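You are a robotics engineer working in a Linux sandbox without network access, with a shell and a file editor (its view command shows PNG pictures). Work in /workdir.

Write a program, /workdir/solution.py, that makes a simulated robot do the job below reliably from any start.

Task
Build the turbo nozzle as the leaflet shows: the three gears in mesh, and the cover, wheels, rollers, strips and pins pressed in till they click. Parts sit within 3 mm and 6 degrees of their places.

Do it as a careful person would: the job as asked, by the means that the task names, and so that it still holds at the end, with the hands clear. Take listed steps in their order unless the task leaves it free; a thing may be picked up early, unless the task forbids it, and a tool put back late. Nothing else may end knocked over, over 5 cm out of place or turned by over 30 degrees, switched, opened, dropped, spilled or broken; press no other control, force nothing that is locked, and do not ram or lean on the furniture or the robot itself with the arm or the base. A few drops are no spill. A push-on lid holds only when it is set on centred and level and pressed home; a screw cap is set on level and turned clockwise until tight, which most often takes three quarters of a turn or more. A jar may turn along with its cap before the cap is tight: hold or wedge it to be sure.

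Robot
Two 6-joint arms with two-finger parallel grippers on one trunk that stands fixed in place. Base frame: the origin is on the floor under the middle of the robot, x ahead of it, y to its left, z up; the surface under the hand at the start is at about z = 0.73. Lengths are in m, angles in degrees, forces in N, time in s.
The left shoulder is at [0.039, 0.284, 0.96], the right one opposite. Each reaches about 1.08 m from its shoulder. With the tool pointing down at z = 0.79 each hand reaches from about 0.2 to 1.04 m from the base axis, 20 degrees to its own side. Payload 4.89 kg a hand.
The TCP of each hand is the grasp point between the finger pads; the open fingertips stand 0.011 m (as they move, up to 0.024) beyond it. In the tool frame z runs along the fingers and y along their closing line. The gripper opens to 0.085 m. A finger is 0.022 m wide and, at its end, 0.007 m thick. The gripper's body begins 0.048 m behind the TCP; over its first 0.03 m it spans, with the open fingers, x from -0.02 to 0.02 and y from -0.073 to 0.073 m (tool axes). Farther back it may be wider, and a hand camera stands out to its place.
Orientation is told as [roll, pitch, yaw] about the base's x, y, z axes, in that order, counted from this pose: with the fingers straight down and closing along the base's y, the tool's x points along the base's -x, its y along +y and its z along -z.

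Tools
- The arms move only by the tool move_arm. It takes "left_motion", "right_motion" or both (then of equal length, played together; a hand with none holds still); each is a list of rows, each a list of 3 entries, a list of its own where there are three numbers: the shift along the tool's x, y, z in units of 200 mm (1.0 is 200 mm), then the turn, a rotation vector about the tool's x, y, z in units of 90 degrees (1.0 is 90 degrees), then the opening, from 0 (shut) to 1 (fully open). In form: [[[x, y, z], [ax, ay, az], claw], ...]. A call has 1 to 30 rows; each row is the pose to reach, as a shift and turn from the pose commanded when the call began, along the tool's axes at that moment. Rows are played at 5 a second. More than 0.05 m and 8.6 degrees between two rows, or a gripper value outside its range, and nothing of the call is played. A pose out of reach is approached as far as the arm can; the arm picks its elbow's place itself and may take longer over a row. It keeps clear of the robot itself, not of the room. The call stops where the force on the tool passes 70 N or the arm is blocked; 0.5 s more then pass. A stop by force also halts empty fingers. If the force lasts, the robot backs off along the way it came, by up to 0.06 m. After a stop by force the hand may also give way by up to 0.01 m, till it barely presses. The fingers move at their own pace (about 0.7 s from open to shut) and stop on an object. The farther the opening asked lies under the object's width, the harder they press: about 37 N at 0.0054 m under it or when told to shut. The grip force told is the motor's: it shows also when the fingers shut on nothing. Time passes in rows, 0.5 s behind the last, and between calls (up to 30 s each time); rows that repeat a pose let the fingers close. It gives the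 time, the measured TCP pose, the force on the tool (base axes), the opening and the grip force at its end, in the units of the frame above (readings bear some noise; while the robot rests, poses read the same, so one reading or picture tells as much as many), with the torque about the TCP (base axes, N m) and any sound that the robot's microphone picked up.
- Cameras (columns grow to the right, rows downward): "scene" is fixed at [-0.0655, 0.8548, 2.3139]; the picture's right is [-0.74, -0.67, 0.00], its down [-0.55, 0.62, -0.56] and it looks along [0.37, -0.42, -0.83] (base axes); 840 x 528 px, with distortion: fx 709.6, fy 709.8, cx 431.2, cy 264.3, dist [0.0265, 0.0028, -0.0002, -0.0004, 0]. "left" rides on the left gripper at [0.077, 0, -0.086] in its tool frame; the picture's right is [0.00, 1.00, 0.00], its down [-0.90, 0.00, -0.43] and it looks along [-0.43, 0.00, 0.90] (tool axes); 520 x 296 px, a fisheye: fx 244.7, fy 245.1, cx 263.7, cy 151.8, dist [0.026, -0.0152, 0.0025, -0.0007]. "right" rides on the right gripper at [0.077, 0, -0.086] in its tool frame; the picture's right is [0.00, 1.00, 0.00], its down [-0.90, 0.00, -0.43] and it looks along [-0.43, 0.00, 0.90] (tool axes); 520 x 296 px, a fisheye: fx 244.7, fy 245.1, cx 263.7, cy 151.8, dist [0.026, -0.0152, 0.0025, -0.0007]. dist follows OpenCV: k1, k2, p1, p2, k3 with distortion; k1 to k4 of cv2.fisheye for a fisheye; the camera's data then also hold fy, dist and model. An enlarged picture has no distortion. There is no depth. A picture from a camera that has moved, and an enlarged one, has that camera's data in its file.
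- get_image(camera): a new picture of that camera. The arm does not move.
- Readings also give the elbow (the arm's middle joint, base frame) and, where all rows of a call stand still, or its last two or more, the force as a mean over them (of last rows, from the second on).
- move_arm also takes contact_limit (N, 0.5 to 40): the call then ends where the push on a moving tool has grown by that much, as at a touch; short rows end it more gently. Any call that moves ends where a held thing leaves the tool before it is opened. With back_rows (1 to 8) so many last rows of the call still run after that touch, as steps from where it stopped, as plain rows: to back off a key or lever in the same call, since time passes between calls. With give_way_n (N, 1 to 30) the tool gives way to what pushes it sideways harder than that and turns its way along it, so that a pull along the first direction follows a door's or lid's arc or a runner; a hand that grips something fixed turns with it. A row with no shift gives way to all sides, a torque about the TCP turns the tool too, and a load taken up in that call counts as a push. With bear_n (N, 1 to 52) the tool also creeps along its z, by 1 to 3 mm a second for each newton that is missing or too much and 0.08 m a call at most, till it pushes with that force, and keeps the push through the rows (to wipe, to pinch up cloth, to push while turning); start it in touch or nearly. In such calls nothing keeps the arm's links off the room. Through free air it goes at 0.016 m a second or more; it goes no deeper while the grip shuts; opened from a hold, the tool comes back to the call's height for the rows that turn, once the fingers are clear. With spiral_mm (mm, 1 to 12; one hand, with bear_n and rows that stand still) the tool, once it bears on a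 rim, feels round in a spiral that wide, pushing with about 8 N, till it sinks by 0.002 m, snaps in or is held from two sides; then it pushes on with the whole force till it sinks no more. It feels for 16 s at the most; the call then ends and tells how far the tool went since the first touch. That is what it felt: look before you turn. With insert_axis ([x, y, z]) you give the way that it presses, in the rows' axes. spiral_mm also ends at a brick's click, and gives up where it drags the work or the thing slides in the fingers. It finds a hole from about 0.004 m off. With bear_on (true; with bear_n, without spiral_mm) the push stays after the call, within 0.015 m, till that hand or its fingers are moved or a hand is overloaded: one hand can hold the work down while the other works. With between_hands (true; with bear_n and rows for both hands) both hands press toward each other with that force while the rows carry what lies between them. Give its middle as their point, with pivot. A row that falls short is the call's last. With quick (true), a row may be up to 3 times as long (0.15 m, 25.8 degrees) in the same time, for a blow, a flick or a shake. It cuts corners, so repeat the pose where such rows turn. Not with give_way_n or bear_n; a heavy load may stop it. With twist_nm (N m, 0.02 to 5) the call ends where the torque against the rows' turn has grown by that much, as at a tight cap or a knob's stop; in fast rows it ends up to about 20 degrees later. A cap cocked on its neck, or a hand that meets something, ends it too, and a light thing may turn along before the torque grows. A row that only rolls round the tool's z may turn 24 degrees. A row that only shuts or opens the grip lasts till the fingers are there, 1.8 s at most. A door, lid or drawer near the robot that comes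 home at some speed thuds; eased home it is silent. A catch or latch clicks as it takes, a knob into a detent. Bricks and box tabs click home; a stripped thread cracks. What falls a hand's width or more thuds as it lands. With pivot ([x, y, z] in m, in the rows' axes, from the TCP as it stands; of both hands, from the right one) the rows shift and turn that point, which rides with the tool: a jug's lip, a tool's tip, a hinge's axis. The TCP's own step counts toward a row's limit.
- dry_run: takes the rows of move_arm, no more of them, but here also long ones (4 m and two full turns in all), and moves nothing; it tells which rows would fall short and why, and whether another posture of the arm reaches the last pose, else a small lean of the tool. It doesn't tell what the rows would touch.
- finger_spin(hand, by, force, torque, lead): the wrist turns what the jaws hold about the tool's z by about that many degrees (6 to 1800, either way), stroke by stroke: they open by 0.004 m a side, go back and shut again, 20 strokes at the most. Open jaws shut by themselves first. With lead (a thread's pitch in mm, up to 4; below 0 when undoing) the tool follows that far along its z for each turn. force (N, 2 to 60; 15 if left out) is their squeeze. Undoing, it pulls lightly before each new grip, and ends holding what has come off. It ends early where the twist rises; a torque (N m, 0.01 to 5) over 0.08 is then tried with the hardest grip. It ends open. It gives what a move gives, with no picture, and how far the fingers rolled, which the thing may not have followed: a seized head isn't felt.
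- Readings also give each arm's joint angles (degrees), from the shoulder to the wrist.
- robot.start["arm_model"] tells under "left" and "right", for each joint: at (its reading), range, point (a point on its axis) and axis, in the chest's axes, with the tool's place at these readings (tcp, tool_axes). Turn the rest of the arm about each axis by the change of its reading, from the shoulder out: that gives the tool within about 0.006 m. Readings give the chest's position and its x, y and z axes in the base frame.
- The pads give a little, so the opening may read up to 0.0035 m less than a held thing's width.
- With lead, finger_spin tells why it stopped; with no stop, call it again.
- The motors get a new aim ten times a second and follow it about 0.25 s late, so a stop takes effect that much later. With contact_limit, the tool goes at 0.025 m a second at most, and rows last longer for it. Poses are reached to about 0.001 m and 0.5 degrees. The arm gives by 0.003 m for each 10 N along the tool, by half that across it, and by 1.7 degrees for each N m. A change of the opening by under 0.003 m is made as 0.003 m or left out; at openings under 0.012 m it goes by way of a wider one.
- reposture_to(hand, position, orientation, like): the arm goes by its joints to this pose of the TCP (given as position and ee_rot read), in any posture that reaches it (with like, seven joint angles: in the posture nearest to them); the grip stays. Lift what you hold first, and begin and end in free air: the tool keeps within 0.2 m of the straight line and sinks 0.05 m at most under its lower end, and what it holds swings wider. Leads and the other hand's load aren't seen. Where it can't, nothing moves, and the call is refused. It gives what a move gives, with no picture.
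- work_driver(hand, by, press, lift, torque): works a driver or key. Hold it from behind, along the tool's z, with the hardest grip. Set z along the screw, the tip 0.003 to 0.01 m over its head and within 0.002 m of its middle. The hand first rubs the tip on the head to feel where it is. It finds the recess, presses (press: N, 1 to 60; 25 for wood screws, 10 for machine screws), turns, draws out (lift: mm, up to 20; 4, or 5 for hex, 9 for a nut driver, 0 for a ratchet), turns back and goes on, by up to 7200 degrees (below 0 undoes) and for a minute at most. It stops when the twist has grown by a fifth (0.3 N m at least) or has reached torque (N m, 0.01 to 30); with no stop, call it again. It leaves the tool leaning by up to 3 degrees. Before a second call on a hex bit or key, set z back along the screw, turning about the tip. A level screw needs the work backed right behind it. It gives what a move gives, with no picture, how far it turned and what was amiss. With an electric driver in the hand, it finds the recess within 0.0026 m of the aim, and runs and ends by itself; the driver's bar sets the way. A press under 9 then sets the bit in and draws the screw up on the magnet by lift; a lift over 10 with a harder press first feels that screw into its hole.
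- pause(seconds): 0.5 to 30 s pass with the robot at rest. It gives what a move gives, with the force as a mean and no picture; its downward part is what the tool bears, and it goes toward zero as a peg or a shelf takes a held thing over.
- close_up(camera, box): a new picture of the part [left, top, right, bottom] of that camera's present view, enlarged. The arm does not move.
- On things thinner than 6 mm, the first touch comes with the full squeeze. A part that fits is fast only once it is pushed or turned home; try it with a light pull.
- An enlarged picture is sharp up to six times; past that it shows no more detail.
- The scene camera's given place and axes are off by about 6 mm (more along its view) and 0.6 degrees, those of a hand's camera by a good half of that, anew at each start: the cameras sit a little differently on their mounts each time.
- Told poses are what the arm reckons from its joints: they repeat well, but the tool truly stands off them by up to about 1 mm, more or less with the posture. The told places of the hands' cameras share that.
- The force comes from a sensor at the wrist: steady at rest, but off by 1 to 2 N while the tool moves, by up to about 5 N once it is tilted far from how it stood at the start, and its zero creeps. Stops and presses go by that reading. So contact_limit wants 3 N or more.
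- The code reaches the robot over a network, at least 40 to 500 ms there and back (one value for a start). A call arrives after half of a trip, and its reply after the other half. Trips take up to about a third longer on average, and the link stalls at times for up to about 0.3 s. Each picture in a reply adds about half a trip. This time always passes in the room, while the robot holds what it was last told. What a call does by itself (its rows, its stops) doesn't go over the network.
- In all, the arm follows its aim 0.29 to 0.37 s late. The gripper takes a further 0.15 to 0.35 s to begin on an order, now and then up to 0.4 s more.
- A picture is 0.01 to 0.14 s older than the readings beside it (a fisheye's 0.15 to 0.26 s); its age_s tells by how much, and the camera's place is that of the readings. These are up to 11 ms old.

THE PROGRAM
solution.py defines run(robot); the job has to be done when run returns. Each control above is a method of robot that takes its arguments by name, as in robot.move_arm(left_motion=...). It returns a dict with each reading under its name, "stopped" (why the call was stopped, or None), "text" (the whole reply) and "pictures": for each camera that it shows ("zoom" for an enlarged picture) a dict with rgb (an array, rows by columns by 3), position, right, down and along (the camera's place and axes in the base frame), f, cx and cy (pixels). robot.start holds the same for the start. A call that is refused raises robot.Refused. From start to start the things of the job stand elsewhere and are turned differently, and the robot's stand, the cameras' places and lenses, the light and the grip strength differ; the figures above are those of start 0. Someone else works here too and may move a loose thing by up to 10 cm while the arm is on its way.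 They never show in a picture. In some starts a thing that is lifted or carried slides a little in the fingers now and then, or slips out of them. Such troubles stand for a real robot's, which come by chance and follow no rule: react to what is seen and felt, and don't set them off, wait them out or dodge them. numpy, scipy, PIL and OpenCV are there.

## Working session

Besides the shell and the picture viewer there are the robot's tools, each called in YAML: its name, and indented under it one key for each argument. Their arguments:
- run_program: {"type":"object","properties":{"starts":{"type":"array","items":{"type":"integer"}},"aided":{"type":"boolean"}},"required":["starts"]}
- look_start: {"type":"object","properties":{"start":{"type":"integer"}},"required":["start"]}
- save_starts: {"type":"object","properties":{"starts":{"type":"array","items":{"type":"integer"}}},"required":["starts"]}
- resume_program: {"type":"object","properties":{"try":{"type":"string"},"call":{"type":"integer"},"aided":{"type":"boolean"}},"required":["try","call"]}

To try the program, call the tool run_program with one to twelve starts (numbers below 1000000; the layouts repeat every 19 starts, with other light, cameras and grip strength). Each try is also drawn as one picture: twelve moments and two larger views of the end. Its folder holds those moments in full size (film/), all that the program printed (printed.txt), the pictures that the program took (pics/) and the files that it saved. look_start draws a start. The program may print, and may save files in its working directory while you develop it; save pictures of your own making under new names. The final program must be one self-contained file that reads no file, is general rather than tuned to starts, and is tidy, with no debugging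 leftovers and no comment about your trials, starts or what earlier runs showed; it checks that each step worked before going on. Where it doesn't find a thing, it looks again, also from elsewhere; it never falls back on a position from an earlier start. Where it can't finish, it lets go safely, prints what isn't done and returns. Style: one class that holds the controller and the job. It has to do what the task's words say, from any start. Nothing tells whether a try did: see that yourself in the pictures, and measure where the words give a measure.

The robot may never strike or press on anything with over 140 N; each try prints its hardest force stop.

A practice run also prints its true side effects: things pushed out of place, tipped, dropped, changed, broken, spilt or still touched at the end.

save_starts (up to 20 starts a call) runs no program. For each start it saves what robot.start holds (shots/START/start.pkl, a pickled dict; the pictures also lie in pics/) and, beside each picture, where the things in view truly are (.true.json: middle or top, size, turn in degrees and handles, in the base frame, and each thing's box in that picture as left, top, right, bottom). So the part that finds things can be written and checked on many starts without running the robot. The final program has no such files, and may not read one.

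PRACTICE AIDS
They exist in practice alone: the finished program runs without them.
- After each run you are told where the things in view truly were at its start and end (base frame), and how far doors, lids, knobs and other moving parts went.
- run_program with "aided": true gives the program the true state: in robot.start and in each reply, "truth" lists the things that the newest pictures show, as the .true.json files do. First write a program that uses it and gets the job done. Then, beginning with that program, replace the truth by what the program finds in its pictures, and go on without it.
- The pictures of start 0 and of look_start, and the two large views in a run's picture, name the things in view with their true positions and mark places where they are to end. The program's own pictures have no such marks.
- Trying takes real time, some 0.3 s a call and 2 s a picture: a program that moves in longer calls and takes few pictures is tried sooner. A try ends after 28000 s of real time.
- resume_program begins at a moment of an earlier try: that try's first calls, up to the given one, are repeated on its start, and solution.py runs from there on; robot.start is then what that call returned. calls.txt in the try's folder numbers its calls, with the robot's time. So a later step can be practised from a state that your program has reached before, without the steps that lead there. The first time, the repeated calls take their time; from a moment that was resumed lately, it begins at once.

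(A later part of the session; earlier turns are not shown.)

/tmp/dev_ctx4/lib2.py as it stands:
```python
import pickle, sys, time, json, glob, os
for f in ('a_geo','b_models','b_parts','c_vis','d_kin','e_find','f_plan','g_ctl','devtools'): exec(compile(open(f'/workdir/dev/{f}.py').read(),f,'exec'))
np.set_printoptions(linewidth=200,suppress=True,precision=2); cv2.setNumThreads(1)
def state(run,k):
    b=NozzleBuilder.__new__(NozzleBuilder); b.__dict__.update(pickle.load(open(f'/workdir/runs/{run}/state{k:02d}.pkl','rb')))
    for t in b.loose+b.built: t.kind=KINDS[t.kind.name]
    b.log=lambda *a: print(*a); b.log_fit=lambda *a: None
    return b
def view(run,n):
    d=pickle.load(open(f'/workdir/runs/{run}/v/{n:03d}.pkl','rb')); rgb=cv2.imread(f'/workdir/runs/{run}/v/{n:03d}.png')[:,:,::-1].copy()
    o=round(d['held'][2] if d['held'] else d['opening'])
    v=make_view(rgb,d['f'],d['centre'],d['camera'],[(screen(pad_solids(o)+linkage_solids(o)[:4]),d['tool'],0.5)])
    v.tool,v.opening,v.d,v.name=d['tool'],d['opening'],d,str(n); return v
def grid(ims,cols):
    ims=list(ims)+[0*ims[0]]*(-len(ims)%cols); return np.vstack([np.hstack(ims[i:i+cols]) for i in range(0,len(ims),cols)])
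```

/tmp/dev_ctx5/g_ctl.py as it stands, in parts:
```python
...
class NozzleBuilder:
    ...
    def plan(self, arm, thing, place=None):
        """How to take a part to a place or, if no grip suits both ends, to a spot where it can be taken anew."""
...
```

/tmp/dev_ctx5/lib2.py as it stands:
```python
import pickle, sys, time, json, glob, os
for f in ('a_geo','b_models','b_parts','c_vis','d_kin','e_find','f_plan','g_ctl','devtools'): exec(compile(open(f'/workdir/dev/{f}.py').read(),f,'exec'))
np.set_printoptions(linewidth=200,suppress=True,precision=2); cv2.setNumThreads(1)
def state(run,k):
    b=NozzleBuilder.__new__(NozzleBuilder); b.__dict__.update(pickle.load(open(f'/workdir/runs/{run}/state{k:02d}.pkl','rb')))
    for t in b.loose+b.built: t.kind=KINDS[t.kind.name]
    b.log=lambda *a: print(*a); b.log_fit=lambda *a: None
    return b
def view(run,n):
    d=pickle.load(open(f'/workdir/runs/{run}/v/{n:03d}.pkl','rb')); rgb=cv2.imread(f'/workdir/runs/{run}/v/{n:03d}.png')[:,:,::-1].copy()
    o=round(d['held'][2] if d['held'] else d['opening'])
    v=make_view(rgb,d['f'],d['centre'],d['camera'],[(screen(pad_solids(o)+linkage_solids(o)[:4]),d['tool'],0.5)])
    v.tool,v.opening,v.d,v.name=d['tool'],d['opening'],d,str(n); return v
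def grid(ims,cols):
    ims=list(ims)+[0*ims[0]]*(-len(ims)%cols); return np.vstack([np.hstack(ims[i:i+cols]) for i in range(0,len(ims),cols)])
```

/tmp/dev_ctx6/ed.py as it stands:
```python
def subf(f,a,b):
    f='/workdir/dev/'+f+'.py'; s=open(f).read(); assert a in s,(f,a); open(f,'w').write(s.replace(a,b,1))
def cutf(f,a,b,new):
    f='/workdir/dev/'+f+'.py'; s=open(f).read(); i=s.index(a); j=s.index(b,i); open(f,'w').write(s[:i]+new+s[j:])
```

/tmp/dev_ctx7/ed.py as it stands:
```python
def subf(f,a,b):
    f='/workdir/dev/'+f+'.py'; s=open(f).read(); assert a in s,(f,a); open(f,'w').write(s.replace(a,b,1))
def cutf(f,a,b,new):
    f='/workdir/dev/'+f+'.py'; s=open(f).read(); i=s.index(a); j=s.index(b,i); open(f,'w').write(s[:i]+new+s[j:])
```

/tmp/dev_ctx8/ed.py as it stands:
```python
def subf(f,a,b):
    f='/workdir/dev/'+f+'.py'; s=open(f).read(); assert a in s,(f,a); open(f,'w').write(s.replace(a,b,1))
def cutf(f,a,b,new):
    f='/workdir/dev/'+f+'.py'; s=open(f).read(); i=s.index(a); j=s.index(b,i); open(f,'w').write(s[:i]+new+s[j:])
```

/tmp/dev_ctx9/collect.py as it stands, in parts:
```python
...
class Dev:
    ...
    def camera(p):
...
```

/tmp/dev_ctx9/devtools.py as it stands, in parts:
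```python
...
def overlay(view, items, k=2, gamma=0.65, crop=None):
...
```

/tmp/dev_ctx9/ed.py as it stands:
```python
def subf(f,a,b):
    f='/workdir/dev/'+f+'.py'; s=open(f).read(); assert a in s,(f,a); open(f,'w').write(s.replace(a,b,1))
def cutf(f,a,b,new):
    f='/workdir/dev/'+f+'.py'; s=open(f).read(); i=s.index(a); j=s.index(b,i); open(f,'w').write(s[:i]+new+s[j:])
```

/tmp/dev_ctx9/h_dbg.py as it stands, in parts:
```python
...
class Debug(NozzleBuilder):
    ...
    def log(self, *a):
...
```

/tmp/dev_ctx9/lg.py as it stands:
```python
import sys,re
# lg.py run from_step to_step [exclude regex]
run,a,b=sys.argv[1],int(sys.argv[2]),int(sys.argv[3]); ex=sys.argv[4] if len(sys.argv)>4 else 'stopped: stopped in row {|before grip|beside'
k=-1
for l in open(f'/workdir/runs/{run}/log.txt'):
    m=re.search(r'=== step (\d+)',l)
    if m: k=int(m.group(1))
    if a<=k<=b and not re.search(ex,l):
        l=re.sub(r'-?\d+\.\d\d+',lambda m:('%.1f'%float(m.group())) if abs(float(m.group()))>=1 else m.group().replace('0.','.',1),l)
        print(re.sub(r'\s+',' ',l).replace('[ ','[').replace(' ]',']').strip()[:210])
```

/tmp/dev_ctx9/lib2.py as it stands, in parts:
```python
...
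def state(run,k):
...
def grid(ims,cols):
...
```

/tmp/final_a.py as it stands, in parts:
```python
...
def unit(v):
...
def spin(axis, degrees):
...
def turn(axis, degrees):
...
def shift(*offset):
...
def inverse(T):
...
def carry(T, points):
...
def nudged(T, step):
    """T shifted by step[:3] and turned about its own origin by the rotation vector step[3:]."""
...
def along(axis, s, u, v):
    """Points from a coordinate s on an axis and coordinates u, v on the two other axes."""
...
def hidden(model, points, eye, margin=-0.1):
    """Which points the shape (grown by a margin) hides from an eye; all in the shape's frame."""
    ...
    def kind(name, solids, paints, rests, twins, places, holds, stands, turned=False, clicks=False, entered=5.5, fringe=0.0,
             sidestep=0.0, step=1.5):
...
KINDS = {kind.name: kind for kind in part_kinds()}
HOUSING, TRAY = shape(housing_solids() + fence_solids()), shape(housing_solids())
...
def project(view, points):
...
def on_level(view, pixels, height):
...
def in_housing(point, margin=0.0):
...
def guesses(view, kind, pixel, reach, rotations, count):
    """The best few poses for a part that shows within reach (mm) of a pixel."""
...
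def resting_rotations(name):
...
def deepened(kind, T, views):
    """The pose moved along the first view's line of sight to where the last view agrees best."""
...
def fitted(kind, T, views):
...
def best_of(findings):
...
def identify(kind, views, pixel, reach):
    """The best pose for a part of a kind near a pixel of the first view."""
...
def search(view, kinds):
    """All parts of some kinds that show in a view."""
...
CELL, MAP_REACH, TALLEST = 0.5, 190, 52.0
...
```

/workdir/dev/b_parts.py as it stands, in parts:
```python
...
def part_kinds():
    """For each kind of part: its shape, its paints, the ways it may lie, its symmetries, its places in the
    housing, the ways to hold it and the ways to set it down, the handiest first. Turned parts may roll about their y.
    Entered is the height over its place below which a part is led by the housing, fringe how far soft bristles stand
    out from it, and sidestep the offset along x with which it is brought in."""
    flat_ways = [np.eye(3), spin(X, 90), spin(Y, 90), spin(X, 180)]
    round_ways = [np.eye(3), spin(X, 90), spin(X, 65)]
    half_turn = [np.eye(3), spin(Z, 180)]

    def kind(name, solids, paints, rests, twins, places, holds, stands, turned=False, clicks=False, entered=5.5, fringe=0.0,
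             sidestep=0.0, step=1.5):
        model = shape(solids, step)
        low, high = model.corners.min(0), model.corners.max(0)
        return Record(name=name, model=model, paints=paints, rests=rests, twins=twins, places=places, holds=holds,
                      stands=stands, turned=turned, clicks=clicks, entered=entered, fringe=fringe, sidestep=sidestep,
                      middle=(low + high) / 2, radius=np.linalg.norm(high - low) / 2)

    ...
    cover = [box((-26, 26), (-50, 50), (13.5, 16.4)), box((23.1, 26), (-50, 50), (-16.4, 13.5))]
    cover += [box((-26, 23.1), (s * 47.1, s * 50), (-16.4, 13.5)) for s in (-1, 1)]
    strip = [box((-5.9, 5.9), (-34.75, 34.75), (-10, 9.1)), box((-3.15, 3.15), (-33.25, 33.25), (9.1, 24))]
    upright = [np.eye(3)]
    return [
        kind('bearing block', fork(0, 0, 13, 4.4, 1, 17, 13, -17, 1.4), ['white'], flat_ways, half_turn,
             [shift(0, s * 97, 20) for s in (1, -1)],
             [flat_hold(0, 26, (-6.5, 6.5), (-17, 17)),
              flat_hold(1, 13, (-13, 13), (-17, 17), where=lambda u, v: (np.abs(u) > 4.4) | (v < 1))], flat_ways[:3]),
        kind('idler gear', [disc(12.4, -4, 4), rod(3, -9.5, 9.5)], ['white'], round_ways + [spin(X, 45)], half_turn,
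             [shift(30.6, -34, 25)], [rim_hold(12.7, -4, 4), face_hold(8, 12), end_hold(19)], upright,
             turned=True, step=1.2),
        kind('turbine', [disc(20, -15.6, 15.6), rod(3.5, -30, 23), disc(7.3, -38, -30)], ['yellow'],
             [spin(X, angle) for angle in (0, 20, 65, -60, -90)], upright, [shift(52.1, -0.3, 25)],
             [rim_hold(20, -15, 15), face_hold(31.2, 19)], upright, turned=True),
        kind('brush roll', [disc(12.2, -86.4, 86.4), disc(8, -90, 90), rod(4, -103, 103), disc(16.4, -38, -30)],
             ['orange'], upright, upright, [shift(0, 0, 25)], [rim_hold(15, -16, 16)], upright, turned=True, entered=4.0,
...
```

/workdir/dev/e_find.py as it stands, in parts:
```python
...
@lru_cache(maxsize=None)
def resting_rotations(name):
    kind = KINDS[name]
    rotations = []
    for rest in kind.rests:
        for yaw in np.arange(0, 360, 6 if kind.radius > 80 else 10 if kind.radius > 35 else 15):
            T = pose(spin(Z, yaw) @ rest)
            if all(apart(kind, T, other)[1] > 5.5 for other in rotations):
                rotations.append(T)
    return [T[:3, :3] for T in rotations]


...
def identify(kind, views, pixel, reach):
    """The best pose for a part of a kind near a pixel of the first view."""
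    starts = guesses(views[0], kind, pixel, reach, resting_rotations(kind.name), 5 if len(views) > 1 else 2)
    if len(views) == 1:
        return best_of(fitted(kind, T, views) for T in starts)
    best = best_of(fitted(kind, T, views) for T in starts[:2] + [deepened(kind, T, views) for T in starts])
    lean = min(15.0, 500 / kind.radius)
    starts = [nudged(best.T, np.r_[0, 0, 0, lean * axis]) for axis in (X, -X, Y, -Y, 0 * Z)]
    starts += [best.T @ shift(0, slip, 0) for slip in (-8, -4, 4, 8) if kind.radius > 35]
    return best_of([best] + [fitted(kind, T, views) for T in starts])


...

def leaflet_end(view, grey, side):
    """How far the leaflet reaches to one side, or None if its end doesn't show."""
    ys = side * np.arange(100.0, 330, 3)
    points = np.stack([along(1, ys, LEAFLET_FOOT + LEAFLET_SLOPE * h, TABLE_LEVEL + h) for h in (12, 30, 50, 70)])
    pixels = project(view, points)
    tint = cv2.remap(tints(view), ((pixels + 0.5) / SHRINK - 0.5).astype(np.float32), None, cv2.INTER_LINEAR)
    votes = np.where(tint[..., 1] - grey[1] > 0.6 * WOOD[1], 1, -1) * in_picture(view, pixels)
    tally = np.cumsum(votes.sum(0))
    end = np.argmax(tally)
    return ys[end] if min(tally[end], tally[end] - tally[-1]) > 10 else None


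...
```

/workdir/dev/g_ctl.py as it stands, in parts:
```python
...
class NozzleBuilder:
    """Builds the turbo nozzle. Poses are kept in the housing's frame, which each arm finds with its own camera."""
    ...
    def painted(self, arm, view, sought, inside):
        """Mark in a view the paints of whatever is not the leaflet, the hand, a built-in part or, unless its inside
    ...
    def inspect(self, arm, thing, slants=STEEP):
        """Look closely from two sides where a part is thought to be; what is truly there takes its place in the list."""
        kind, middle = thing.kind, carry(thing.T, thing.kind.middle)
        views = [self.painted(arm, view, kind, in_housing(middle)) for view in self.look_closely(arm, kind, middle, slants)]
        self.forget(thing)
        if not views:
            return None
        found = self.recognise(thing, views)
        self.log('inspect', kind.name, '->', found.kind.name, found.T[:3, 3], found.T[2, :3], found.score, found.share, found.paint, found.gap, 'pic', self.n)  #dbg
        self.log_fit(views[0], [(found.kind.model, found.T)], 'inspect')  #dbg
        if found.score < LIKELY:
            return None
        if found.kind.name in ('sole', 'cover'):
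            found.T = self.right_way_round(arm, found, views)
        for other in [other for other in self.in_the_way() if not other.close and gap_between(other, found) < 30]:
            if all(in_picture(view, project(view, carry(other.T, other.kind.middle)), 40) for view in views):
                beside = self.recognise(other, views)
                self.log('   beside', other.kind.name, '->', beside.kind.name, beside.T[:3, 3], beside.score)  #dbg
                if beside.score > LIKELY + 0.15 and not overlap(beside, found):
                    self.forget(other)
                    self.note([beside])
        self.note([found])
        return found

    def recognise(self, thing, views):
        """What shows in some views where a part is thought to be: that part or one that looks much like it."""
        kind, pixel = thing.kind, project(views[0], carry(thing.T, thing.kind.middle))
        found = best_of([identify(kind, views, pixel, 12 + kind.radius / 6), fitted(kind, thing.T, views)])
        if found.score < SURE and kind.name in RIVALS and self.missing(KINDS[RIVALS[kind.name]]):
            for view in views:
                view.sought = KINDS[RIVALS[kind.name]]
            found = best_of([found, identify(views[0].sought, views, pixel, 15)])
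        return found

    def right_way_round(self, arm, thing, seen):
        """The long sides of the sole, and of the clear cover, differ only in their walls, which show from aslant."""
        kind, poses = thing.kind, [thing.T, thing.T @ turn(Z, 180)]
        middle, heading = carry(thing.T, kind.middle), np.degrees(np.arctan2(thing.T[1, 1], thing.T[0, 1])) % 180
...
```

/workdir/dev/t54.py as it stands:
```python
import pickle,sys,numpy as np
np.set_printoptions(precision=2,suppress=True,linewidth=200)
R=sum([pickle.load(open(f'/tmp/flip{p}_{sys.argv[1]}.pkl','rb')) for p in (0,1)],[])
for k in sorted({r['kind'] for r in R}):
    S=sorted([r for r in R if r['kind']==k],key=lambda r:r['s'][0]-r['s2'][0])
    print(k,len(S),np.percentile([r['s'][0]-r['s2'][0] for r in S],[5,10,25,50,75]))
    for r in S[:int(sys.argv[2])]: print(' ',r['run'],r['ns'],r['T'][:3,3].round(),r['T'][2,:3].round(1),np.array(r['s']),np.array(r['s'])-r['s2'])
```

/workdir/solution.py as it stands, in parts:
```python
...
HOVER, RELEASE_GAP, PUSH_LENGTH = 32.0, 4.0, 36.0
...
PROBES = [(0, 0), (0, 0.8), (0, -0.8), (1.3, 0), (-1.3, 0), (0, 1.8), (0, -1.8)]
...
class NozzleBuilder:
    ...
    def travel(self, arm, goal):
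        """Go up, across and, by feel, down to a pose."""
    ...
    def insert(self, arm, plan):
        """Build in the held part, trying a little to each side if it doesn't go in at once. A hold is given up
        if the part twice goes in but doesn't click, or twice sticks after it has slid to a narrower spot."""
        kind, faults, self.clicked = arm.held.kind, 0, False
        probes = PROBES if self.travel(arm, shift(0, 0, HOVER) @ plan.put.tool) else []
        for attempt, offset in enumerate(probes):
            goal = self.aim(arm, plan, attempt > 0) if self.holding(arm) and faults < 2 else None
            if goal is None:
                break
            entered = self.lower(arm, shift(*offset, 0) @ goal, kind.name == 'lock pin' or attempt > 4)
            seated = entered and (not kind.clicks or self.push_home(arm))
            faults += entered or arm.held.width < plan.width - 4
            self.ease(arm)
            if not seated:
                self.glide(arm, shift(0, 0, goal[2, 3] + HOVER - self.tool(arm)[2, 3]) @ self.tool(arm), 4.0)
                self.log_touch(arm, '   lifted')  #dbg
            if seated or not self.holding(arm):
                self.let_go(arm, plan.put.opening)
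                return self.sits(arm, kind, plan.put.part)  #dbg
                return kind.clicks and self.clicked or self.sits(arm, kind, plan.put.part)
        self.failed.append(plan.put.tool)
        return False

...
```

```bash
cd /workdir; export OMP_NUM_THREADS=1 OPENBLAS_NUM_THREADS=1; cat > dev/t55.py <<'E'
exec(open('/workdir/dev/lib2.py').read())
R=sum([pickle.load(open(f'/tmp/flip{p}_bear.pkl','rb')) for p in (0,1)],[])
def notch(views,T):
    faces=[(along(2,np.arange(-14.,-4),0,s*6.5),s*Y) for s in (1,-1)]+[(along(1,np.arange(-4.5,5),0,-17),-Z)]
    signs=[];w=[]
    for view in views:
        for points,normal in faces:
            facing=unit(carry(inverse(T),view.camera[:3,3])-points[0])@normal
            if facing>0.15:
                px=project(view,carry(T,points+np.array([-8.7,-2,0,2,8.7])[:,None,None]*X)).astype(np.float32)
                c=cv2.remap(view.smooth,px,None,cv2.INTER_LINEAR)
                d=np.linalg.norm(c[1:4]-(c[0]+c[4])/2,axis=-1)
                signs.append(np.median(d.max(0))); w.append(facing)
    return np.average(signs,weights=w) if signs else np.nan
out=[]
for r in R:
    vs=[view(r['run'],k) for k in r['ns']]
    a,b=notch(vs,r['T']),notch(vs,r['T']@turn(X,180)); out.append((a,b,r))
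A=np.array([o[:2] for o in out]); print('right',np.nanpercentile(A[:,0],[50,75,90,95,99]),np.isnan(A[:,0]).sum(),'wrong',np.nanpercentile(A[:,1],[1,5,10,25,50]),np.isnan(A[:,1]).sum())
for a,b,r in sorted(out,key=lambda o:np.nan_to_num(o[1],nan=12)-np.nan_to_num(o[0],nan=12))[:25]: print(r['run'],r['ns'],r['T'][:3,3].round(),r['T'][2,:3].round(1),'%.1f %.1f'%(a,b),'%.2f'%(r['s'][0]-r['s2'][0]))
E
python3 dev/t55.py
```

```text
right [ 3.64  6.64  9.62 11.17 51.06] 0 wrong [ 15.13  61.96  91.5  122.25 162.18] 0
029_start126 [42, 43, 44] [ -3. -43.   9.] [-0.  1. -0.] 267.4 6.3 -0.21
035_start2040 [21, 22] [-117.  306.    0.] [-1. -0.  0.] 73.7 14.8 0.01
032_start1000 [26, 27] [-141.  190.    0.] [-1.  0. -0.] 9.3 13.2 0.11
030_start1000 [31, 32] [-140.  130.   -0.] [-1.  0. -0.] 9.1 17.0 0.10
035_start2040 [35, 36, 37] [-15.  98.  23.] [ 0.2 -0.  -1. ] 55.9 67.8 -0.04
034_start2026 [26, 27] [-140.  190.   -0.] [-1.  0. -0.] 7.9 24.1 0.11
029_start108 [29, 30] [-10. 250.  12.] [-1. -0. -0.] 7.9 25.2 0.12
027_start102 [26, 27] [ 21. 291.  12.] [-1. -0. -0.] 6.6 26.2 0.13
029_start121 [26, 27] [ 21. 290.  11.] [-1. -0. -0.] 7.7 28.9 0.12
029_start126 [26, 27] [-139.  190.   -0.] [-1. -0. -0.] 9.8 34.0 0.12
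034_start2045 [26, 27] [-140.  190.    0.] [-1. -0. -0.] 8.3 33.2 0.13
032_start1014 [26, 27] [ 21. 290.  12.] [-1.  0. -0.] 10.3 38.5 0.10
030_start1000 [26, 27] [-132.  229.   -1.] [-1.  0.  0.] 6.6 69.0 0.05
027_start165 [21, 22] [-76. 310.  16.] [0. 0. 1.] 4.0 75.4 0.11
030_start1001 [21, 22] [-75. 309.  17.] [-0. -0.  1.] 5.1 78.7 0.10
029_start108 [24, 25] [-113.  319.   -1.] [-1. -0. -0.] 6.8 83.7 0.10
034_start2027 [21, 22] [-76. 309.  16.] [0. 0. 1.] 5.5 83.7 0.11
032_start1013 [27, 28] [-58. 365.  16.] [ 0. -0.  1.] 4.0 84.2 0.12
029_start108 [21, 22] [-75. 309.  16.] [-0. -0.  1.] 4.8 86.6 0.13
035_start2040 [31, 32, 33] [-13.  97.  23.] [ 0.2 -0.  -1. ] 10.2 92.9 0.14
029_start117 [35, 36] [ -0. 260.  16.] [-0. -0.  1.] 5.6 88.6 0.10
034_start2046 [21, 22] [-74. 309.  16.] [0. 0. 1.] 5.4 90.1 0.12
029_start119 [38, 39] [ -1. 329.  16.] [-0. -0.  1.] 5.1 90.3 0.12
030_start1001 [27, 28] [-55. 376.  17.] [-0. -0.  1.] 13.7 99.9 0.10
029_start121 [21, 22] [-116.  306.   -0.] [-1.  0. -0.] 9.4 95.9 0.08
```

```bash
cd /workdir; export OMP_NUM_THREADS=1 OPENBLAS_NUM_THREADS=1; cat > dev/t56.py <<'E'
exec(open('/workdir/dev/lib2.py').read())
run='035_start2040'; b=state(run,0); kind=KINDS['bearing block']; arm=b.arms[0]
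ims=[]
for ns,pos in (((31,32,33),(0,97,25)),((35,36,37),(-12,97,23))):
    views=[b.painted(arm,view(run,n),kind,True) for n in ns]
    pixel=project(views[0],np.array(pos,float)); t0=time.time()
    st=guesses(views[0],kind,pixel,12+kind.radius/6,resting_rotations(kind.name),5)
    for T in st:
        S=deepened(kind,T,views)
        print('guess',T[:3,3],T[:3,2],T[2,:3],'deep',S[:3,3])
        for ax in (0*Z,X,-X,Y,-Y):
            f=fitted(kind,nudged(S,np.r_[0,0,0,15*ax]),views); 
            if f.score>0.55: print('   ',ax,'->',f.T[:3,3],f.T[:3,2],'%.3f %.3f %.3f'%(f.score,f.share,f.paint))
    print(time.time()-t0)
    for a in (-20,-15,15,20):
        f=fitted(kind,shift(-5,97,24)@turn(Y,a)@turn(X,180),views); print(a,f.T[:3,3],f.T[:3,2],'%.3f %.3f %.3f'%(f.score,f.share,f.paint))
E
python3 dev/t56.py
```

```text
guess [-18.06  93.2   32.  ] [ 0. -0. -1.] [ 0.  0. -1.] deep [-16.42  96.6   19.04]
guess [-9.74 96.63 28.  ] [-1.  0.  0.] [-1.  0.  0.] deep [-9.5  97.02 26.57]
guess [-11.19  94.98  28.  ] [1. 0. 0.] [-1.  0.  0.] deep [-10.04  96.88  20.84]
guess [-12.84 107.04  21.5 ] [0. 1. 0.] [0. 1. 0.] deep [-12.84 107.04  21.5 ]
guess [-9.9 95.2 21.5] [ 1. -0.  0.] [0. 1. 0.] deep [-11.06  93.35  28.67]
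1.0505928993225098
-20 [-4.84 96.91 24.83] [ 0.58  0.   -0.81] 1.015 0.872 0.396
-15 [-4.75 97.04 25.23] [ 0.37  0.01 -0.93] 0.495 0.380 0.377
15 [-5.66 96.97 24.05] [-0.34 -0.01 -0.94] 0.330 0.321 0.306
20 [-5.67 96.99 24.08] [-0.34 -0.01 -0.94] 0.332 0.323 0.306
guess [-9.79 97.54 28.  ] [-1.  0.  0.] [-1.  0.  0.] deep [-10.44  96.74  30.82]
    [-0. -1. -0.] -> [-10.65  96.51  29.61] [-0.96  0.01 -0.27] 0.562 0.456 0.371
guess [-18.52  94.01  32.  ] [ 0. -0. -1.] [ 0.  0. -1.] deep [-16.64  96.7   22.03]
guess [-11.69 108.35  21.5 ] [0. 1. 0.] [0. 1. 0.] deep [-16.15 101.47  42.45]
guess [-14.56  95.46  28.  ] [1. 0. 0.] [-1.  0.  0.] deep [-13.69  96.62  23.74]
    [-0. -1. -0.] -> [-10.33  97.04  25.63] [ 0.81 -0.01  0.58] 0.613 0.499 0.376
guess [ -8.26 102.56  28.  ] [-0. -1.  0.] [-1.  0.  0.] deep [ -4.61 107.31  12.63]
0.9560754299163818
-20 [-5.71 97.15 24.44] [ 0.44  0.   -0.9 ] 0.695 0.445 0.500
-15 [-5.05 97.22 24.78] [ 0.38  0.02 -0.92] 0.687 0.433 0.508
15 [-4.89 97.44 24.2 ] [-0.3   0.01 -0.95] 0.469 0.311 0.406
20 [-4.81 97.56 24.58] [-0.32  0.02 -0.95] 0.447 0.305 0.394
```

```bash
cd /workdir; export OMP_NUM_THREADS=1 OPENBLAS_NUM_THREADS=1; cp -r dev /tmp/dev_ctx11; grep -n "rests" dev/[a-g]_*.py; python3 - <<'E'
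exec(open('/workdir/dev/ed.py').read())
subf('e_find','''def leaflet_end(''','''def unevenness(views, T):
    """How much the middle of a bearing block's solid end, in a pose, stands out from its sides, as it would if the
    slot were there; middling if no view tells."""
    faces = [(along(2, np.arange(-14.0, -4), 0, s * 6.5), s * Y) for s in (1, -1)]
    signs, weights = [20.0], [0.03]
    for view, (line, normal) in product(views, faces + [(along(1, np.arange(-4.5, 5), 0, -17), -Z)]):
        eye, points = view.camera[:3, 3], carry(T, (line[:, None] + np.outer([-8.7, 8.7, -2, 0, 2], X)).reshape(-1, 3))
        facing = unit(eye - points[0]) @ T[:3, :3] @ normal
        covered = [hidden(other, carry(inverse(at), points), carry(inverse(at), eye), 1.0) for other, at, _ in view.screens]
        rows = project(view, points).reshape(-1, 5, 2)[~np.any(covered, 0).reshape(-1, 5).any(1)]
        if facing > 0.15 and len(rows) > 2:
            colours = cv2.remap(view.smooth, rows.astype(np.float32), None, cv2.INTER_LINEAR)
            contrast = np.linalg.norm(colours[:, 2:] - colours[:, :2].mean(1, keepdims=True), axis=-1)
            signs.append(np.median(contrast.max(1)))
            weights.append(facing)
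    return np.average(signs, weights=weights)


def leaflet_end(''')
subf('g_ctl','''            found.T = self.right_way_round(arm, found, views)
''','''            found.T = self.right_way_round(arm, found, views)
        if found.kind.name == 'bearing block':
            self.log('uneven', unevenness(views, found.T), unevenness(views, found.T @ turn(X, 180)))  #dbg
            if unevenness(views, found.T) > 1.5 * unevenness(views, found.T @ turn(X, 180)) + 8:
                found.T = found.T @ turn(X, 180)
''')
subf('e_find','''def resting_rotations(name):
    kind = KINDS[name]
    rotations = []
    for rest in kind.rests:''','''def resting_rotations(name, among_ribs):
    kind = KINDS[name]
    rotations = []
    for rest in kind.rests + list(kind.askew if among_ribs else ()):''')
subf('e_find','''    starts = guesses(views[0], kind, pixel, reach, resting_rotations(kind.name), 5 if len(views) > 1 else 2)
''','''    rotations = resting_rotations(kind.name, in_housing(on_level(views[0], pixel, 25.0)))
    starts = guesses(views[0], kind, pixel, reach, rotations, 5 if len(views) > 1 else 2)
''')
subf('b_parts','''sidestep=0.0, step=1.5):''','''sidestep=0.0, askew=(), step=1.5):''')
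subf('b_parts','''                      middle=(low''','''                      askew=askew, middle=(low''')
subf('b_parts','''| (v < 1))], flat_ways[:3]),''','''| (v < 1))], flat_ways[:3],
             askew=[spin(axis, angle) for axis in (X, Y) for angle in (30, 60, 120, 150)] +
             [spin(Y, angle) @ spin(X, 90) for angle in (30, 60)]),''')
subf('b_parts','''out from it, and sidestep the offset along x with which it is brought in."""''','''out from it, sidestep the offset along x with which it is brought in, and askew lists further ways in which it may
    lie among the housing's ribs."""''')
E
cat > dev/t55.py <<'E'
exec(open('/workdir/dev/lib2.py').read())
R=sum([pickle.load(open(f'/tmp/flip{p}_bear.pkl','rb')) for p in (0,1)],[])
out=[]
for r in R:
    vs=[view(r['run'],k) for k in r['ns']]
    for v in vs: v.screens+=[(KINDS[a].model,T,0) for a,T in v.d['built']]+[(HOUSING,np.eye(4),0)]
    a,b=unevenness(vs,r['T']),unevenness(vs,r['T']@turn(X,180)); out.append((a,b,r))
A=np.array([o[:2] for o in out]); print('right',np.nanpercentile(A[:,0],[50,75,90,95,99]),'wrong',np.nanpercentile(A[:,1],[1,5,10,25,50]))
for a,b,r in sorted(out,key=lambda o:o[1]-o[0])[:12]: print(r['run'],r['ns'],r['T'][:3,3].round(),r['T'][2,:3].round(1),'%.1f %.1f'%(a,b),'%.2f'%(r['s'][0]-r['s2'][0]))
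kind=KINDS['bearing block']
t0=time.time(); print(len(resting_rotations(kind.name,True)),time.time()-t0)
for run,ns,pos in [(r['run'],r['ns'],r['T'][:3,3]) for r in R if in_housing(r['T'][:3,3])]+[('035_start2040',(28,29,30),np.array([0,97,20.]))]:
    vs=[view(run,k) for k in ns]; b=NozzleBuilder.__new__(NozzleBuilder); d=vs[0].d; b.leaflet=d['leaflet']; b.loose=[]; b.built=[Record(kind=KINDS[a],T=T) for a,T in d['built']]
    vs=[b.painted(Record(grey=d['grey']),v,kind,True) for v in vs]; t0=time.time()
    f=identify(kind,vs,project(vs[0],pos),12+kind.radius/6)
    print(run,ns,f.T[:3,3],f.T[:3,2],f.T[:3,1],'%.2f %.2f %.2f'%(f.score,f.share,f.paint),'%.0f %.0f'%(unevenness(vs,f.T),unevenness(vs,f.T@turn(X,180))),'%.1fs'%(time.time()-t0))
E
python3 dev/t55.py
```

```text
dev/b_parts.py:31:    def kind(name, solids, paints, rests, twins, places, holds, stands, turned=False, clicks=False, entered=5.5, fringe=0.0,
dev/b_parts.py:35:        return Record(name=name, model=model, paints=paints, rests=rests, twins=twins, places=places, holds=holds,
dev/e_find.py:193:    for rest in kind.rests:
right [ 5.43  7.46 10.38 11.98 50.48] wrong [ 15.42  60.78  89.38 120.93 160.21]
029_start126 [42, 43, 44] [ -3. -43.   9.] [-0.  1. -0.] 298.5 6.5 -0.21
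035_start2040 [21, 22] [-117.  306.    0.] [-1. -0.  0.] 70.6 15.1 0.01
032_start1000 [26, 27] [-141.  190.    0.] [-1.  0. -0.] 9.8 13.6 0.11
030_start1000 [31, 32] [-140.  130.   -0.] [-1.  0. -0.] 9.7 17.2 0.10
034_start2026 [26, 27] [-140.  190.   -0.] [-1.  0. -0.] 8.5 23.9 0.11
029_start108 [29, 30] [-10. 250.  12.] [-1. -0. -0.] 8.5 24.9 0.12
027_start102 [26, 27] [ 21. 291.  12.] [-1. -0. -0.] 7.4 25.9 0.13
029_start121 [26, 27] [ 21. 290.  11.] [-1. -0. -0.] 8.4 28.4 0.12
029_start126 [26, 27] [-139.  190.   -0.] [-1. -0. -0.] 10.3 33.2 0.12
034_start2045 [26, 27] [-140.  190.    0.] [-1. -0. -0.] 8.9 32.5 0.13
032_start1014 [26, 27] [ 21. 290.  12.] [-1.  0. -0.] 10.8 37.6 0.10
035_start2040 [35, 36, 37] [-15.  98.  23.] [ 0.2 -0.  -1. ] 55.2 113.3 -0.04
312 0.9185020923614502
029_start126 [42, 43, 44] [ -3.12 -43.1    9.35] [ 0.98 -0.21 -0.  ] [0.01 0.01 1.  ] 0.58 0.55 0.32 298 6 1.5s
035_start2040 [31, 32, 33] [-4.84 96.91 24.83] [ 0.58  0.   -0.81] [0. 1. 0.] 1.01 0.87 0.40 6 20 1.5s
035_start2040 [35, 36, 37] [-4.78 97.01 24.63] [ 0.58  0.   -0.81] [0. 1. 0.] 1.12 0.88 0.50 7 20 1.5s
035_start2040 (28, 29, 30) [-4.8  96.99 24.66] [ 0.58  0.   -0.82] [0. 1. 0.] 1.03 0.88 0.40 7 20 1.4s
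```

```bash
cd /workdir; export OMP_NUM_THREADS=1 OPENBLAS_NUM_THREADS=1; python3 - <<'E'
exec(open('/workdir/dev/ed.py').read())
subf('g_ctl','''        if found.kind.name == 'bearing block':
            self.log('uneven', unevenness(views, found.T), unevenness(views, found.T @ turn(X, 180)))  #dbg
            if unevenness(views, found.T) > 1.5 * unevenness(views, found.T @ turn(X, 180)) + 8:
                found.T = found.T @ turn(X, 180)
''','')
subf('g_ctl','''            found = best_of([found, identify(views[0].sought, views, pixel, 15)])
''','''            found = best_of([found, identify(views[0].sought, views, pixel, 15)])
        reverse = found.T @ turn(X, 180)
        if found.kind.name == 'bearing block': self.log('uneven', unevenness(views, found.T), unevenness(views, reverse))  #dbg
        if found.kind.name == 'bearing block' and unevenness(views, found.T) > 1.5 * unevenness(views, reverse) + 8:
            return fitted(found.kind, reverse, views)
''')
subf('g_ctl','''that part or one that looks much like it."""''','''that part or one that looks much like it.
        A bearing block has nearly the same edges either way up, so its solid end is checked."""''')
E
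sed -i 's/if kind.name!=.turbine. else 0\*X/if kind.name not in ("turbine","idler gear") else 0*X/' dev/t53.py
(python3 dev/t53.py 0 'brush roll' 015 & python3 dev/t53.py 1 'brush roll' 015; wait); python3 dev/t54.py brus 8
```

```text
brush roll 116 [0.06 0.07 0.08 0.1  0.11]
  027_start103 [45, 46] [238. 315.  12.] [-0.1  0.1  1. ] [0.93 0.58 0.7 ] [-0.07 -0.07 -0.  ]
  021_start62 [98, 99] [ 9. 16. 28.] [ 0.  -0.1  1. ] [1.02 0.68 0.68] [-0.07 -0.09  0.04]
  034_start2046 [45, 46] [180. 268.  15.] [-0.1  0.   1. ] [0.95 0.62 0.64] [0.05 0.04 0.  ]
  021_start72 [70, 71] [ 0. 17. 38.] [-0.   0.1  1. ] [0.86 0.53 0.65] [0.05 0.04 0.03]
  020_start38 [59, 60] [334. 365.   2.] [ 0.5 -0.   0.9] [0.99 0.72 0.55] [0.05 0.05 0.02]
  029_start121 [50, 51] [234. 300.  12.] [-0.2  0.1  1. ] [0.93 0.61 0.64] [ 0.06  0.06 -0.  ]
  030_start1011 [45, 46] [226. 290.  14.] [ 0.1 -0.1  1. ] [0.98 0.7  0.57] [ 0.06  0.06 -0.  ]
  030_start1007 [45, 46] [334. 365.   3.] [ 0.1 -0.   1. ] [1.06 0.75 0.62] [ 0.06  0.07 -0.02]
```

```bash
cd /workdir; export OMP_NUM_THREADS=1 OPENBLAS_NUM_THREADS=1; grep "inspect brush" runs/027_start103/log.txt runs/021_start62/log.txt | cut -c1-170; cat > dev/t57.py <<'E'
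exec(open('/workdir/dev/lib2.py').read())
R=sum([pickle.load(open(f'/tmp/flip{p}_brus.pkl','rb')) for p in (0,1)],[])
R=sorted(R,key=lambda r:r['s'][0]-r['s2'][0])[:2]; ims=[]
for r in R:
    v=view(r['run'],r['ns'][0])
    ims+=[cv2.resize(overlay(v,[(KINDS['brush roll'].model,T)],1),(390,390)) for T in (r['T'],r['T2'])]
cv2.imwrite('/workdir/pics/m.png',grid(ims,4))
E
python3 dev/t57.py
```

```text
runs/027_start103/log.txt:  247 inspect brush roll -> brush roll [237.83 315.11  12.33] [-0.05 -0.12  0.99] 1.01 0.66 0.70 0.68 pic 46
runs/021_start62/log.txt:  514 inspect brush roll -> brush roll [179.46 269.86  16.55] [0.08 0.   1.  ] 1.04 0.70 0.67 1.19 pic 88
runs/021_start62/log.txt:  577 inspect brush roll -> brush roll [ 9.15 15.92 27.96] [-0.21  0.13  0.97] 1.12 0.78 0.67 6.21 pic 99
```

View /workdir/pics/m.png

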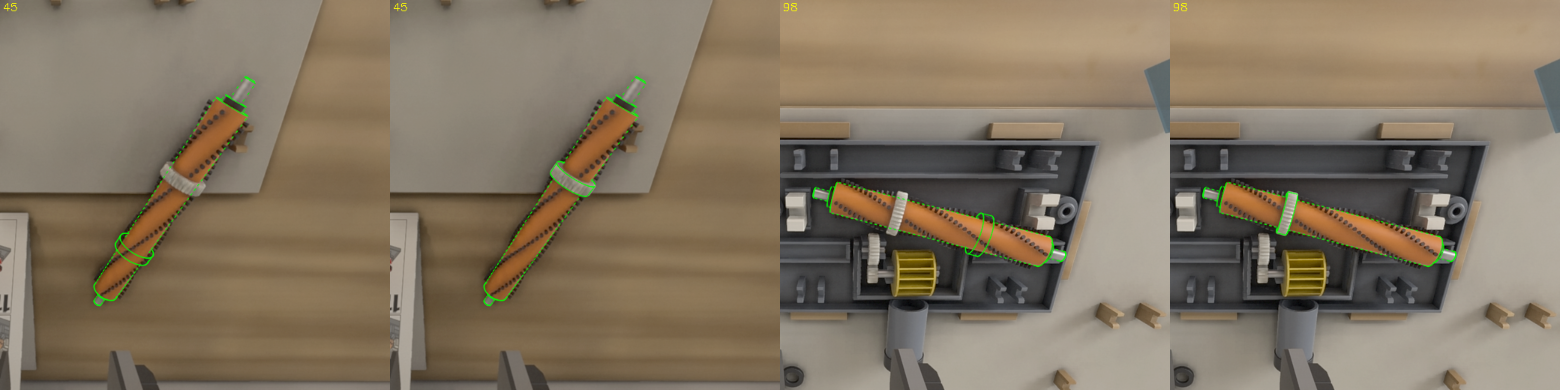

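```bash
cd /workdir; export OMP_NUM_THREADS=1 OPENBLAS_NUM_THREADS=1; python3 - <<'E'
exec(open('/workdir/dev/ed.py').read())
subf('g_ctl','''        reverse = found.T @ turn(X, 180)
        if found.kind.name == 'bearing block': self.log('uneven', unevenness(views, found.T), unevenness(views, reverse))  #dbg
        if found.kind.name == 'bearing block' and unevenness(views, found.T) > 1.5 * unevenness(views, reverse) + 8:
            return fitted(found.kind, reverse, views)
        return found
''','''        if found.kind.name == 'bearing block': self.log('uneven', unevenness(views, found.T), unevenness(views, found.T @ turn(X, 180)))  #dbg
        return end_for_end(found, views)
''')
subf('g_ctl','''that part or one that looks much like it.
        A bearing block has nearly the same edges either way up, so its solid end is checked."""''','''that part or one that looks much like it."""''')
subf('e_find','''def leaflet_end(''','''def end_for_end(thing, views):
    """A finding, reversed if that agrees better with some views. A bearing block shows nearly the same edges either
    way, so its solid end has to tell."""
    reverse = fitted(thing.kind, thing.T @ turn(X, 180), views)
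    if thing.kind.name == 'bearing block':
        return reverse if unevenness(views, thing.T) > 1.5 * unevenness(views, reverse.T) + 8 else thing
    return best_of([thing, reverse]) if thing.kind.turned else thing


def leaflet_end(''')
subf('g_ctl','''        probes = PROBES if self.travel(arm, shift(0, 0, HOVER) @ plan.put.tool) else []
        for attempt, offset in enumerate(probes):
''','''        barred = not self.travel(arm, shift(0, 0, HOVER) @ plan.put.tool)
        if barred:
            self.leads.append(plan.put.part[:2, 3])
            self.missed = []
        for attempt, offset in enumerate([] if barred else PROBES):
''')
subf('g_ctl','''or twice sticks after it has slid to a narrower spot."""''','''or twice sticks after it has slid to a narrower spot. If the way
        to the place is barred, whatever lies there is to be looked at afresh."""''')
E
python3 dev/build.py final; awk 'length>124' solution.py; python3 - <<'E'
exec(open('/workdir/dev/lib2.py').read())
R=sum([pickle.load(open(f'/tmp/flip{p}_{k}.pkl','rb')) for p in (0,1) for k in ('bear','brus','turb')],[])
n=0
for r in R:
    kind=KINDS[r['kind']]
    if kind.name=='bristle strip': continue
    vs=[view(r['run'],k) for k in r['ns']]; b=NozzleBuilder.__new__(NozzleBuilder); d=vs[0].d; b.leaflet=d['leaflet']; b.loose=[]; b.built=[Record(kind=KINDS[a],T=T) for a,T in d['built']]
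    vs=[b.painted(Record(grey=d['grey']),v,kind,in_housing(r['T'][:3,3])) for v in vs]
    t=Record(kind=kind,T=r['T'],score=r['s'][0]); f=end_for_end(t,vs); n+=1
    if f is not t: print('flipped',r['run'],r['ns'],kind.name,t.score,f.score)
print(n)
E
```

```text
1984 lines
    """The parts of an evenly coloured area that lie between sharp edges: a white thing may be no brighter than the board."""
        level = cv2.dilate(top, cv2.getStructuringElement(cv2.MORPH_ELLIPSE, (size, size))) + min(margin, 0.5 * margin + 0.7)
flipped 027_start103 [45, 46] brush roll 0.931837052711937 1.0058585444402985
flipped 029_start126 [42, 43, 44] bearing block 0.5784808898792625 0.7907275629795241
flipped 035_start2040 [21, 22] bearing block 1.2082809598149207 1.2032474109438165
flipped 021_start62 [98, 99] brush roll 1.019246440195618 1.0917538031811453
568
```

```bash
cd /workdir; python3 - <<'E'
import glob,re,numpy as np
S=[];C=[]
for f in sorted(glob.glob('/workdir/runs/0[23]*_*/log.txt')):
    run=f.split('/')[-2]
    for l in open(f):
        m=re.search(r'way round \[(.*?)\]',l)
        if m:
            v=np.sort(np.array(m.group(1).split(),float))[::-1]
            if len(v)==2 and run>='027': S.append((round(v[0]-v[1],2),run,v))
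            if len(v)==4 and run>='032': C.append((round(v[0]-v[1],2),run,v))
for L in (S,C):
    L.sort(key=lambda x:x[0]); print(len(L),np.percentile([x[0] for x in L],[10,50]),*L[:5],sep='\n')
E
python3 - <<'E'
exec(open('/workdir/dev/ed.py').read())
subf('e_find','"""The parts of an evenly coloured area that lie between sharp edges: a white thing may be no brighter than the board."""','"""The parts of an evenly coloured area between sharp edges: a white thing may be no brighter than the board."""')
subf('f_plan','''        level = cv2.dilate(top, cv2.getStructuringElement(cv2.MORPH_ELLIPSE, (size, size))) + min(margin, 0.5 * margin + 0.7)
        maps.append(np.pad(level, 1, constant_values=TALLEST))''','''        level = cv2.dilate(top, cv2.getStructuringElement(cv2.MORPH_ELLIPSE, (size, size)))
        maps.append(np.pad(level + min(margin, 0.5 * margin + 0.7), 1, constant_values=TALLEST))''')
E
python3 dev/build.py; python3 dev/lg.py 035_start2039 9 9 | cut -c1-130 | head -70
```

```text
144
[0.11 0.14]
(np.float64(0.02), '028_start173', array([0.28, 0.26]))
(np.float64(0.02), '030_start1003', array([0.81, 0.79]))
(np.float64(0.04), '030_start1003', array([0.82, 0.78]))
(np.float64(0.09), '028_start173', array([0.86, 0.77]))
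(np.float64(0.09), '032_start1017', array([0.67, 0.58]))
61
[0.4  0.76]
(np.float64(0.05), '032_start1012', array([ 0.02, -0.03, -0.59, -0.82]))
(np.float64(0.21), '034_start2026', array([-0.52, -0.73, -0.84, -0.85]))
(np.float64(0.22), '034_start2045', array([-0.52, -0.74, -0.87, -0.94]))
(np.float64(0.26), '032_start1000', array([-0.44, -0.7 , -0.74, -0.91]))
(np.float64(0.3), '034_start2032', array([-0.4 , -0.7 , -0.8 , -0.96]))
2094 lines
542 === step 9 bristle strip call 256 real 1375 cpu 90
550 inspect bristle strip -> bristle strip [58.3 -274.0 4.6] [-1. .02 -.06] 1.1 .63 .90 -1.5 pic 88
550 plan right VIA c10.8 w70 41/ 1>-52/ 0 open 78 77 to [-140. -270. -3.] tip [3.9 0. 2.7] pic 88
564 gripped 70.0 70.0 31.6 [1.1 -.83 -.19] [.82 -.05 .23 .17 -.01 -.08]
566 in hand [.04 -.22 .47 -.33 -2.6 .22] .77 210 pic 90
575 in hand [-.38 .12 .27 -.06 -.41 -.05] .78 209 pic 91
579 touch [.04 -.36 .56 .06 -0. .09] [-0.4 -1. 1.1]
589 inspect bristle strip -> bristle strip [-139.4 -269.7 -3.2] [-0. -.02 1.] .93 .54 .77 -.92 pic 93
589 plan right final c2.5 w12 -1/ 0> 0/ 0 open 24 16 to [36. -92. 21.] tip [0. 0. 4.] pic 93
601 gripped 12.0 12.0 31.6 [0.4 .21 -0.3] [-0.5 0.3 .03 -.06 .14 -.04]
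602 in hand [-.24 .11 .23 0.4 0.2 .01] .77 199 pic 95
609 slip? [-10.3 .01 -5.5 -.14 -15.0 -.33] .58 vs .47
609 in hand [-10.3 .01 -5.5 -.14 -15.0 -.33] .58 141 pic 96
609 housing here [-2.1 .85 .48 .03 .03 -.09] .53 859
613 touch [1.0 -5.6 30.7 2.8 -.19 -.13] F [0.1 -0.4 -1.] at w 6.4
615 short [0.6 -1. -14.4 -0. -0.1 .02]
615 leaned [1.6 -6.6 16.3 2.8 -.29 -.11] F [-0.5 -2.3 4.5] at [-23. 37.] w 6.4
620 wiggled [1.5 -6.3 16.2 3.0 -.29 -.11] F [-0.5 -1.5 5.9] at [-2. 41.] w 6.4
622 eased [1.1 -6.1 16.3 2.8 -.39 -.29] F [1.2 -1.4 1.8] at [24. 40.] w 6.4
624 lifted [.52 -6.0 30.8 2.8 -.19 -.13] F [0.1 -0. -1.3] at w 6.4
624 in hand [-1.4 -0. -1.4 .19 -.34 .71] .59 108 pic 97
624 housing here [-1.8 2.2 .33 -0. .01 -.12] .55 728
627 touch [.07 -8.0 29.9 2.2 -.15 .35] F [0.4 -0.9 0.3] at w 6.4
628 short [0.6 -1.5 -14.1 -0.6 0.1 .08]
628 leaned [.67 -9.5 15.8 1.6 -.05 .43] F [-0.4 -2.5 5.] at [-12. 23.] w 6.4
634 wiggled [.47 -9.8 15.2 1.5 .05 0.4] F [-1.5 -4. 7.3] at [1. 28.] w 6.4
636 eased [.37 -9.4 15.8 1.5 .15 .38] F [-0.7 -2.7 2.9] at [8. 8.] w 6.4
637 lifted [.17 -8.2 31.2 1.7 .05 0.4] F [0.3 0.2 -0.2] at w 6.4
638 LAY ASIDE [-138.0 -269.9 6.4]
647 slip? [11.2 -.17 1.6 -.26 15.8 -.35] .79 vs .46
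647 in hand [11.2 -.17 1.6 -.26 15.8 -.35] .79 138 pic 98
652 touch [.21 .14 2.0 -.26 .03 -.22] [-0.1 0.1 0.2]
660 inspect bristle strip -> bristle strip [-140.4 -270.0 -1.8] [0. -.02 1.] .90 .52 .78 .42 pic 100
660 plan right final c3.0 w12 14/ 0> 15/ 0 open 24 16 to [36. -92. 21.] tip [0. -1.3 5.2] pic 100
673 gripped 12.0 12.0 32.1 [.63 -0.5 .39] [.53 -.19 -.08 .06 .05 -.03]
674 in hand [-.55 0.1 .05 .38 1.3 -0.1] .76 143 pic 102
681 in hand [.18 .07 -.02 .44 .16 .03] .70 174 pic 103
681 housing here [-1.7 2.2 .36 -.01 .01 -.07] .57 661
689 touch [.26 -.24 2.0 -.12 .12 .04] F [-0.5 -0.3 1.4] at w 12.0
691 heard: snap
691 push 24 [.16 -.34 .41 -.22 .03 .06] F [-5.5 -3.5 19.4] at [0. 16.] w 12.0
693 eased [.26 -.54 .51 -.02 .12 .04] F [-1.2 -1.2 4.6] at [9. 44.] w 12.0
695 housing here [-1.5 2.4 .27 .02 .02 -.02] .61 742
695 seated [-.09 .14 1.2 1.8 .34 -.03] .66 203 off 2.4 clicked pic 104
```

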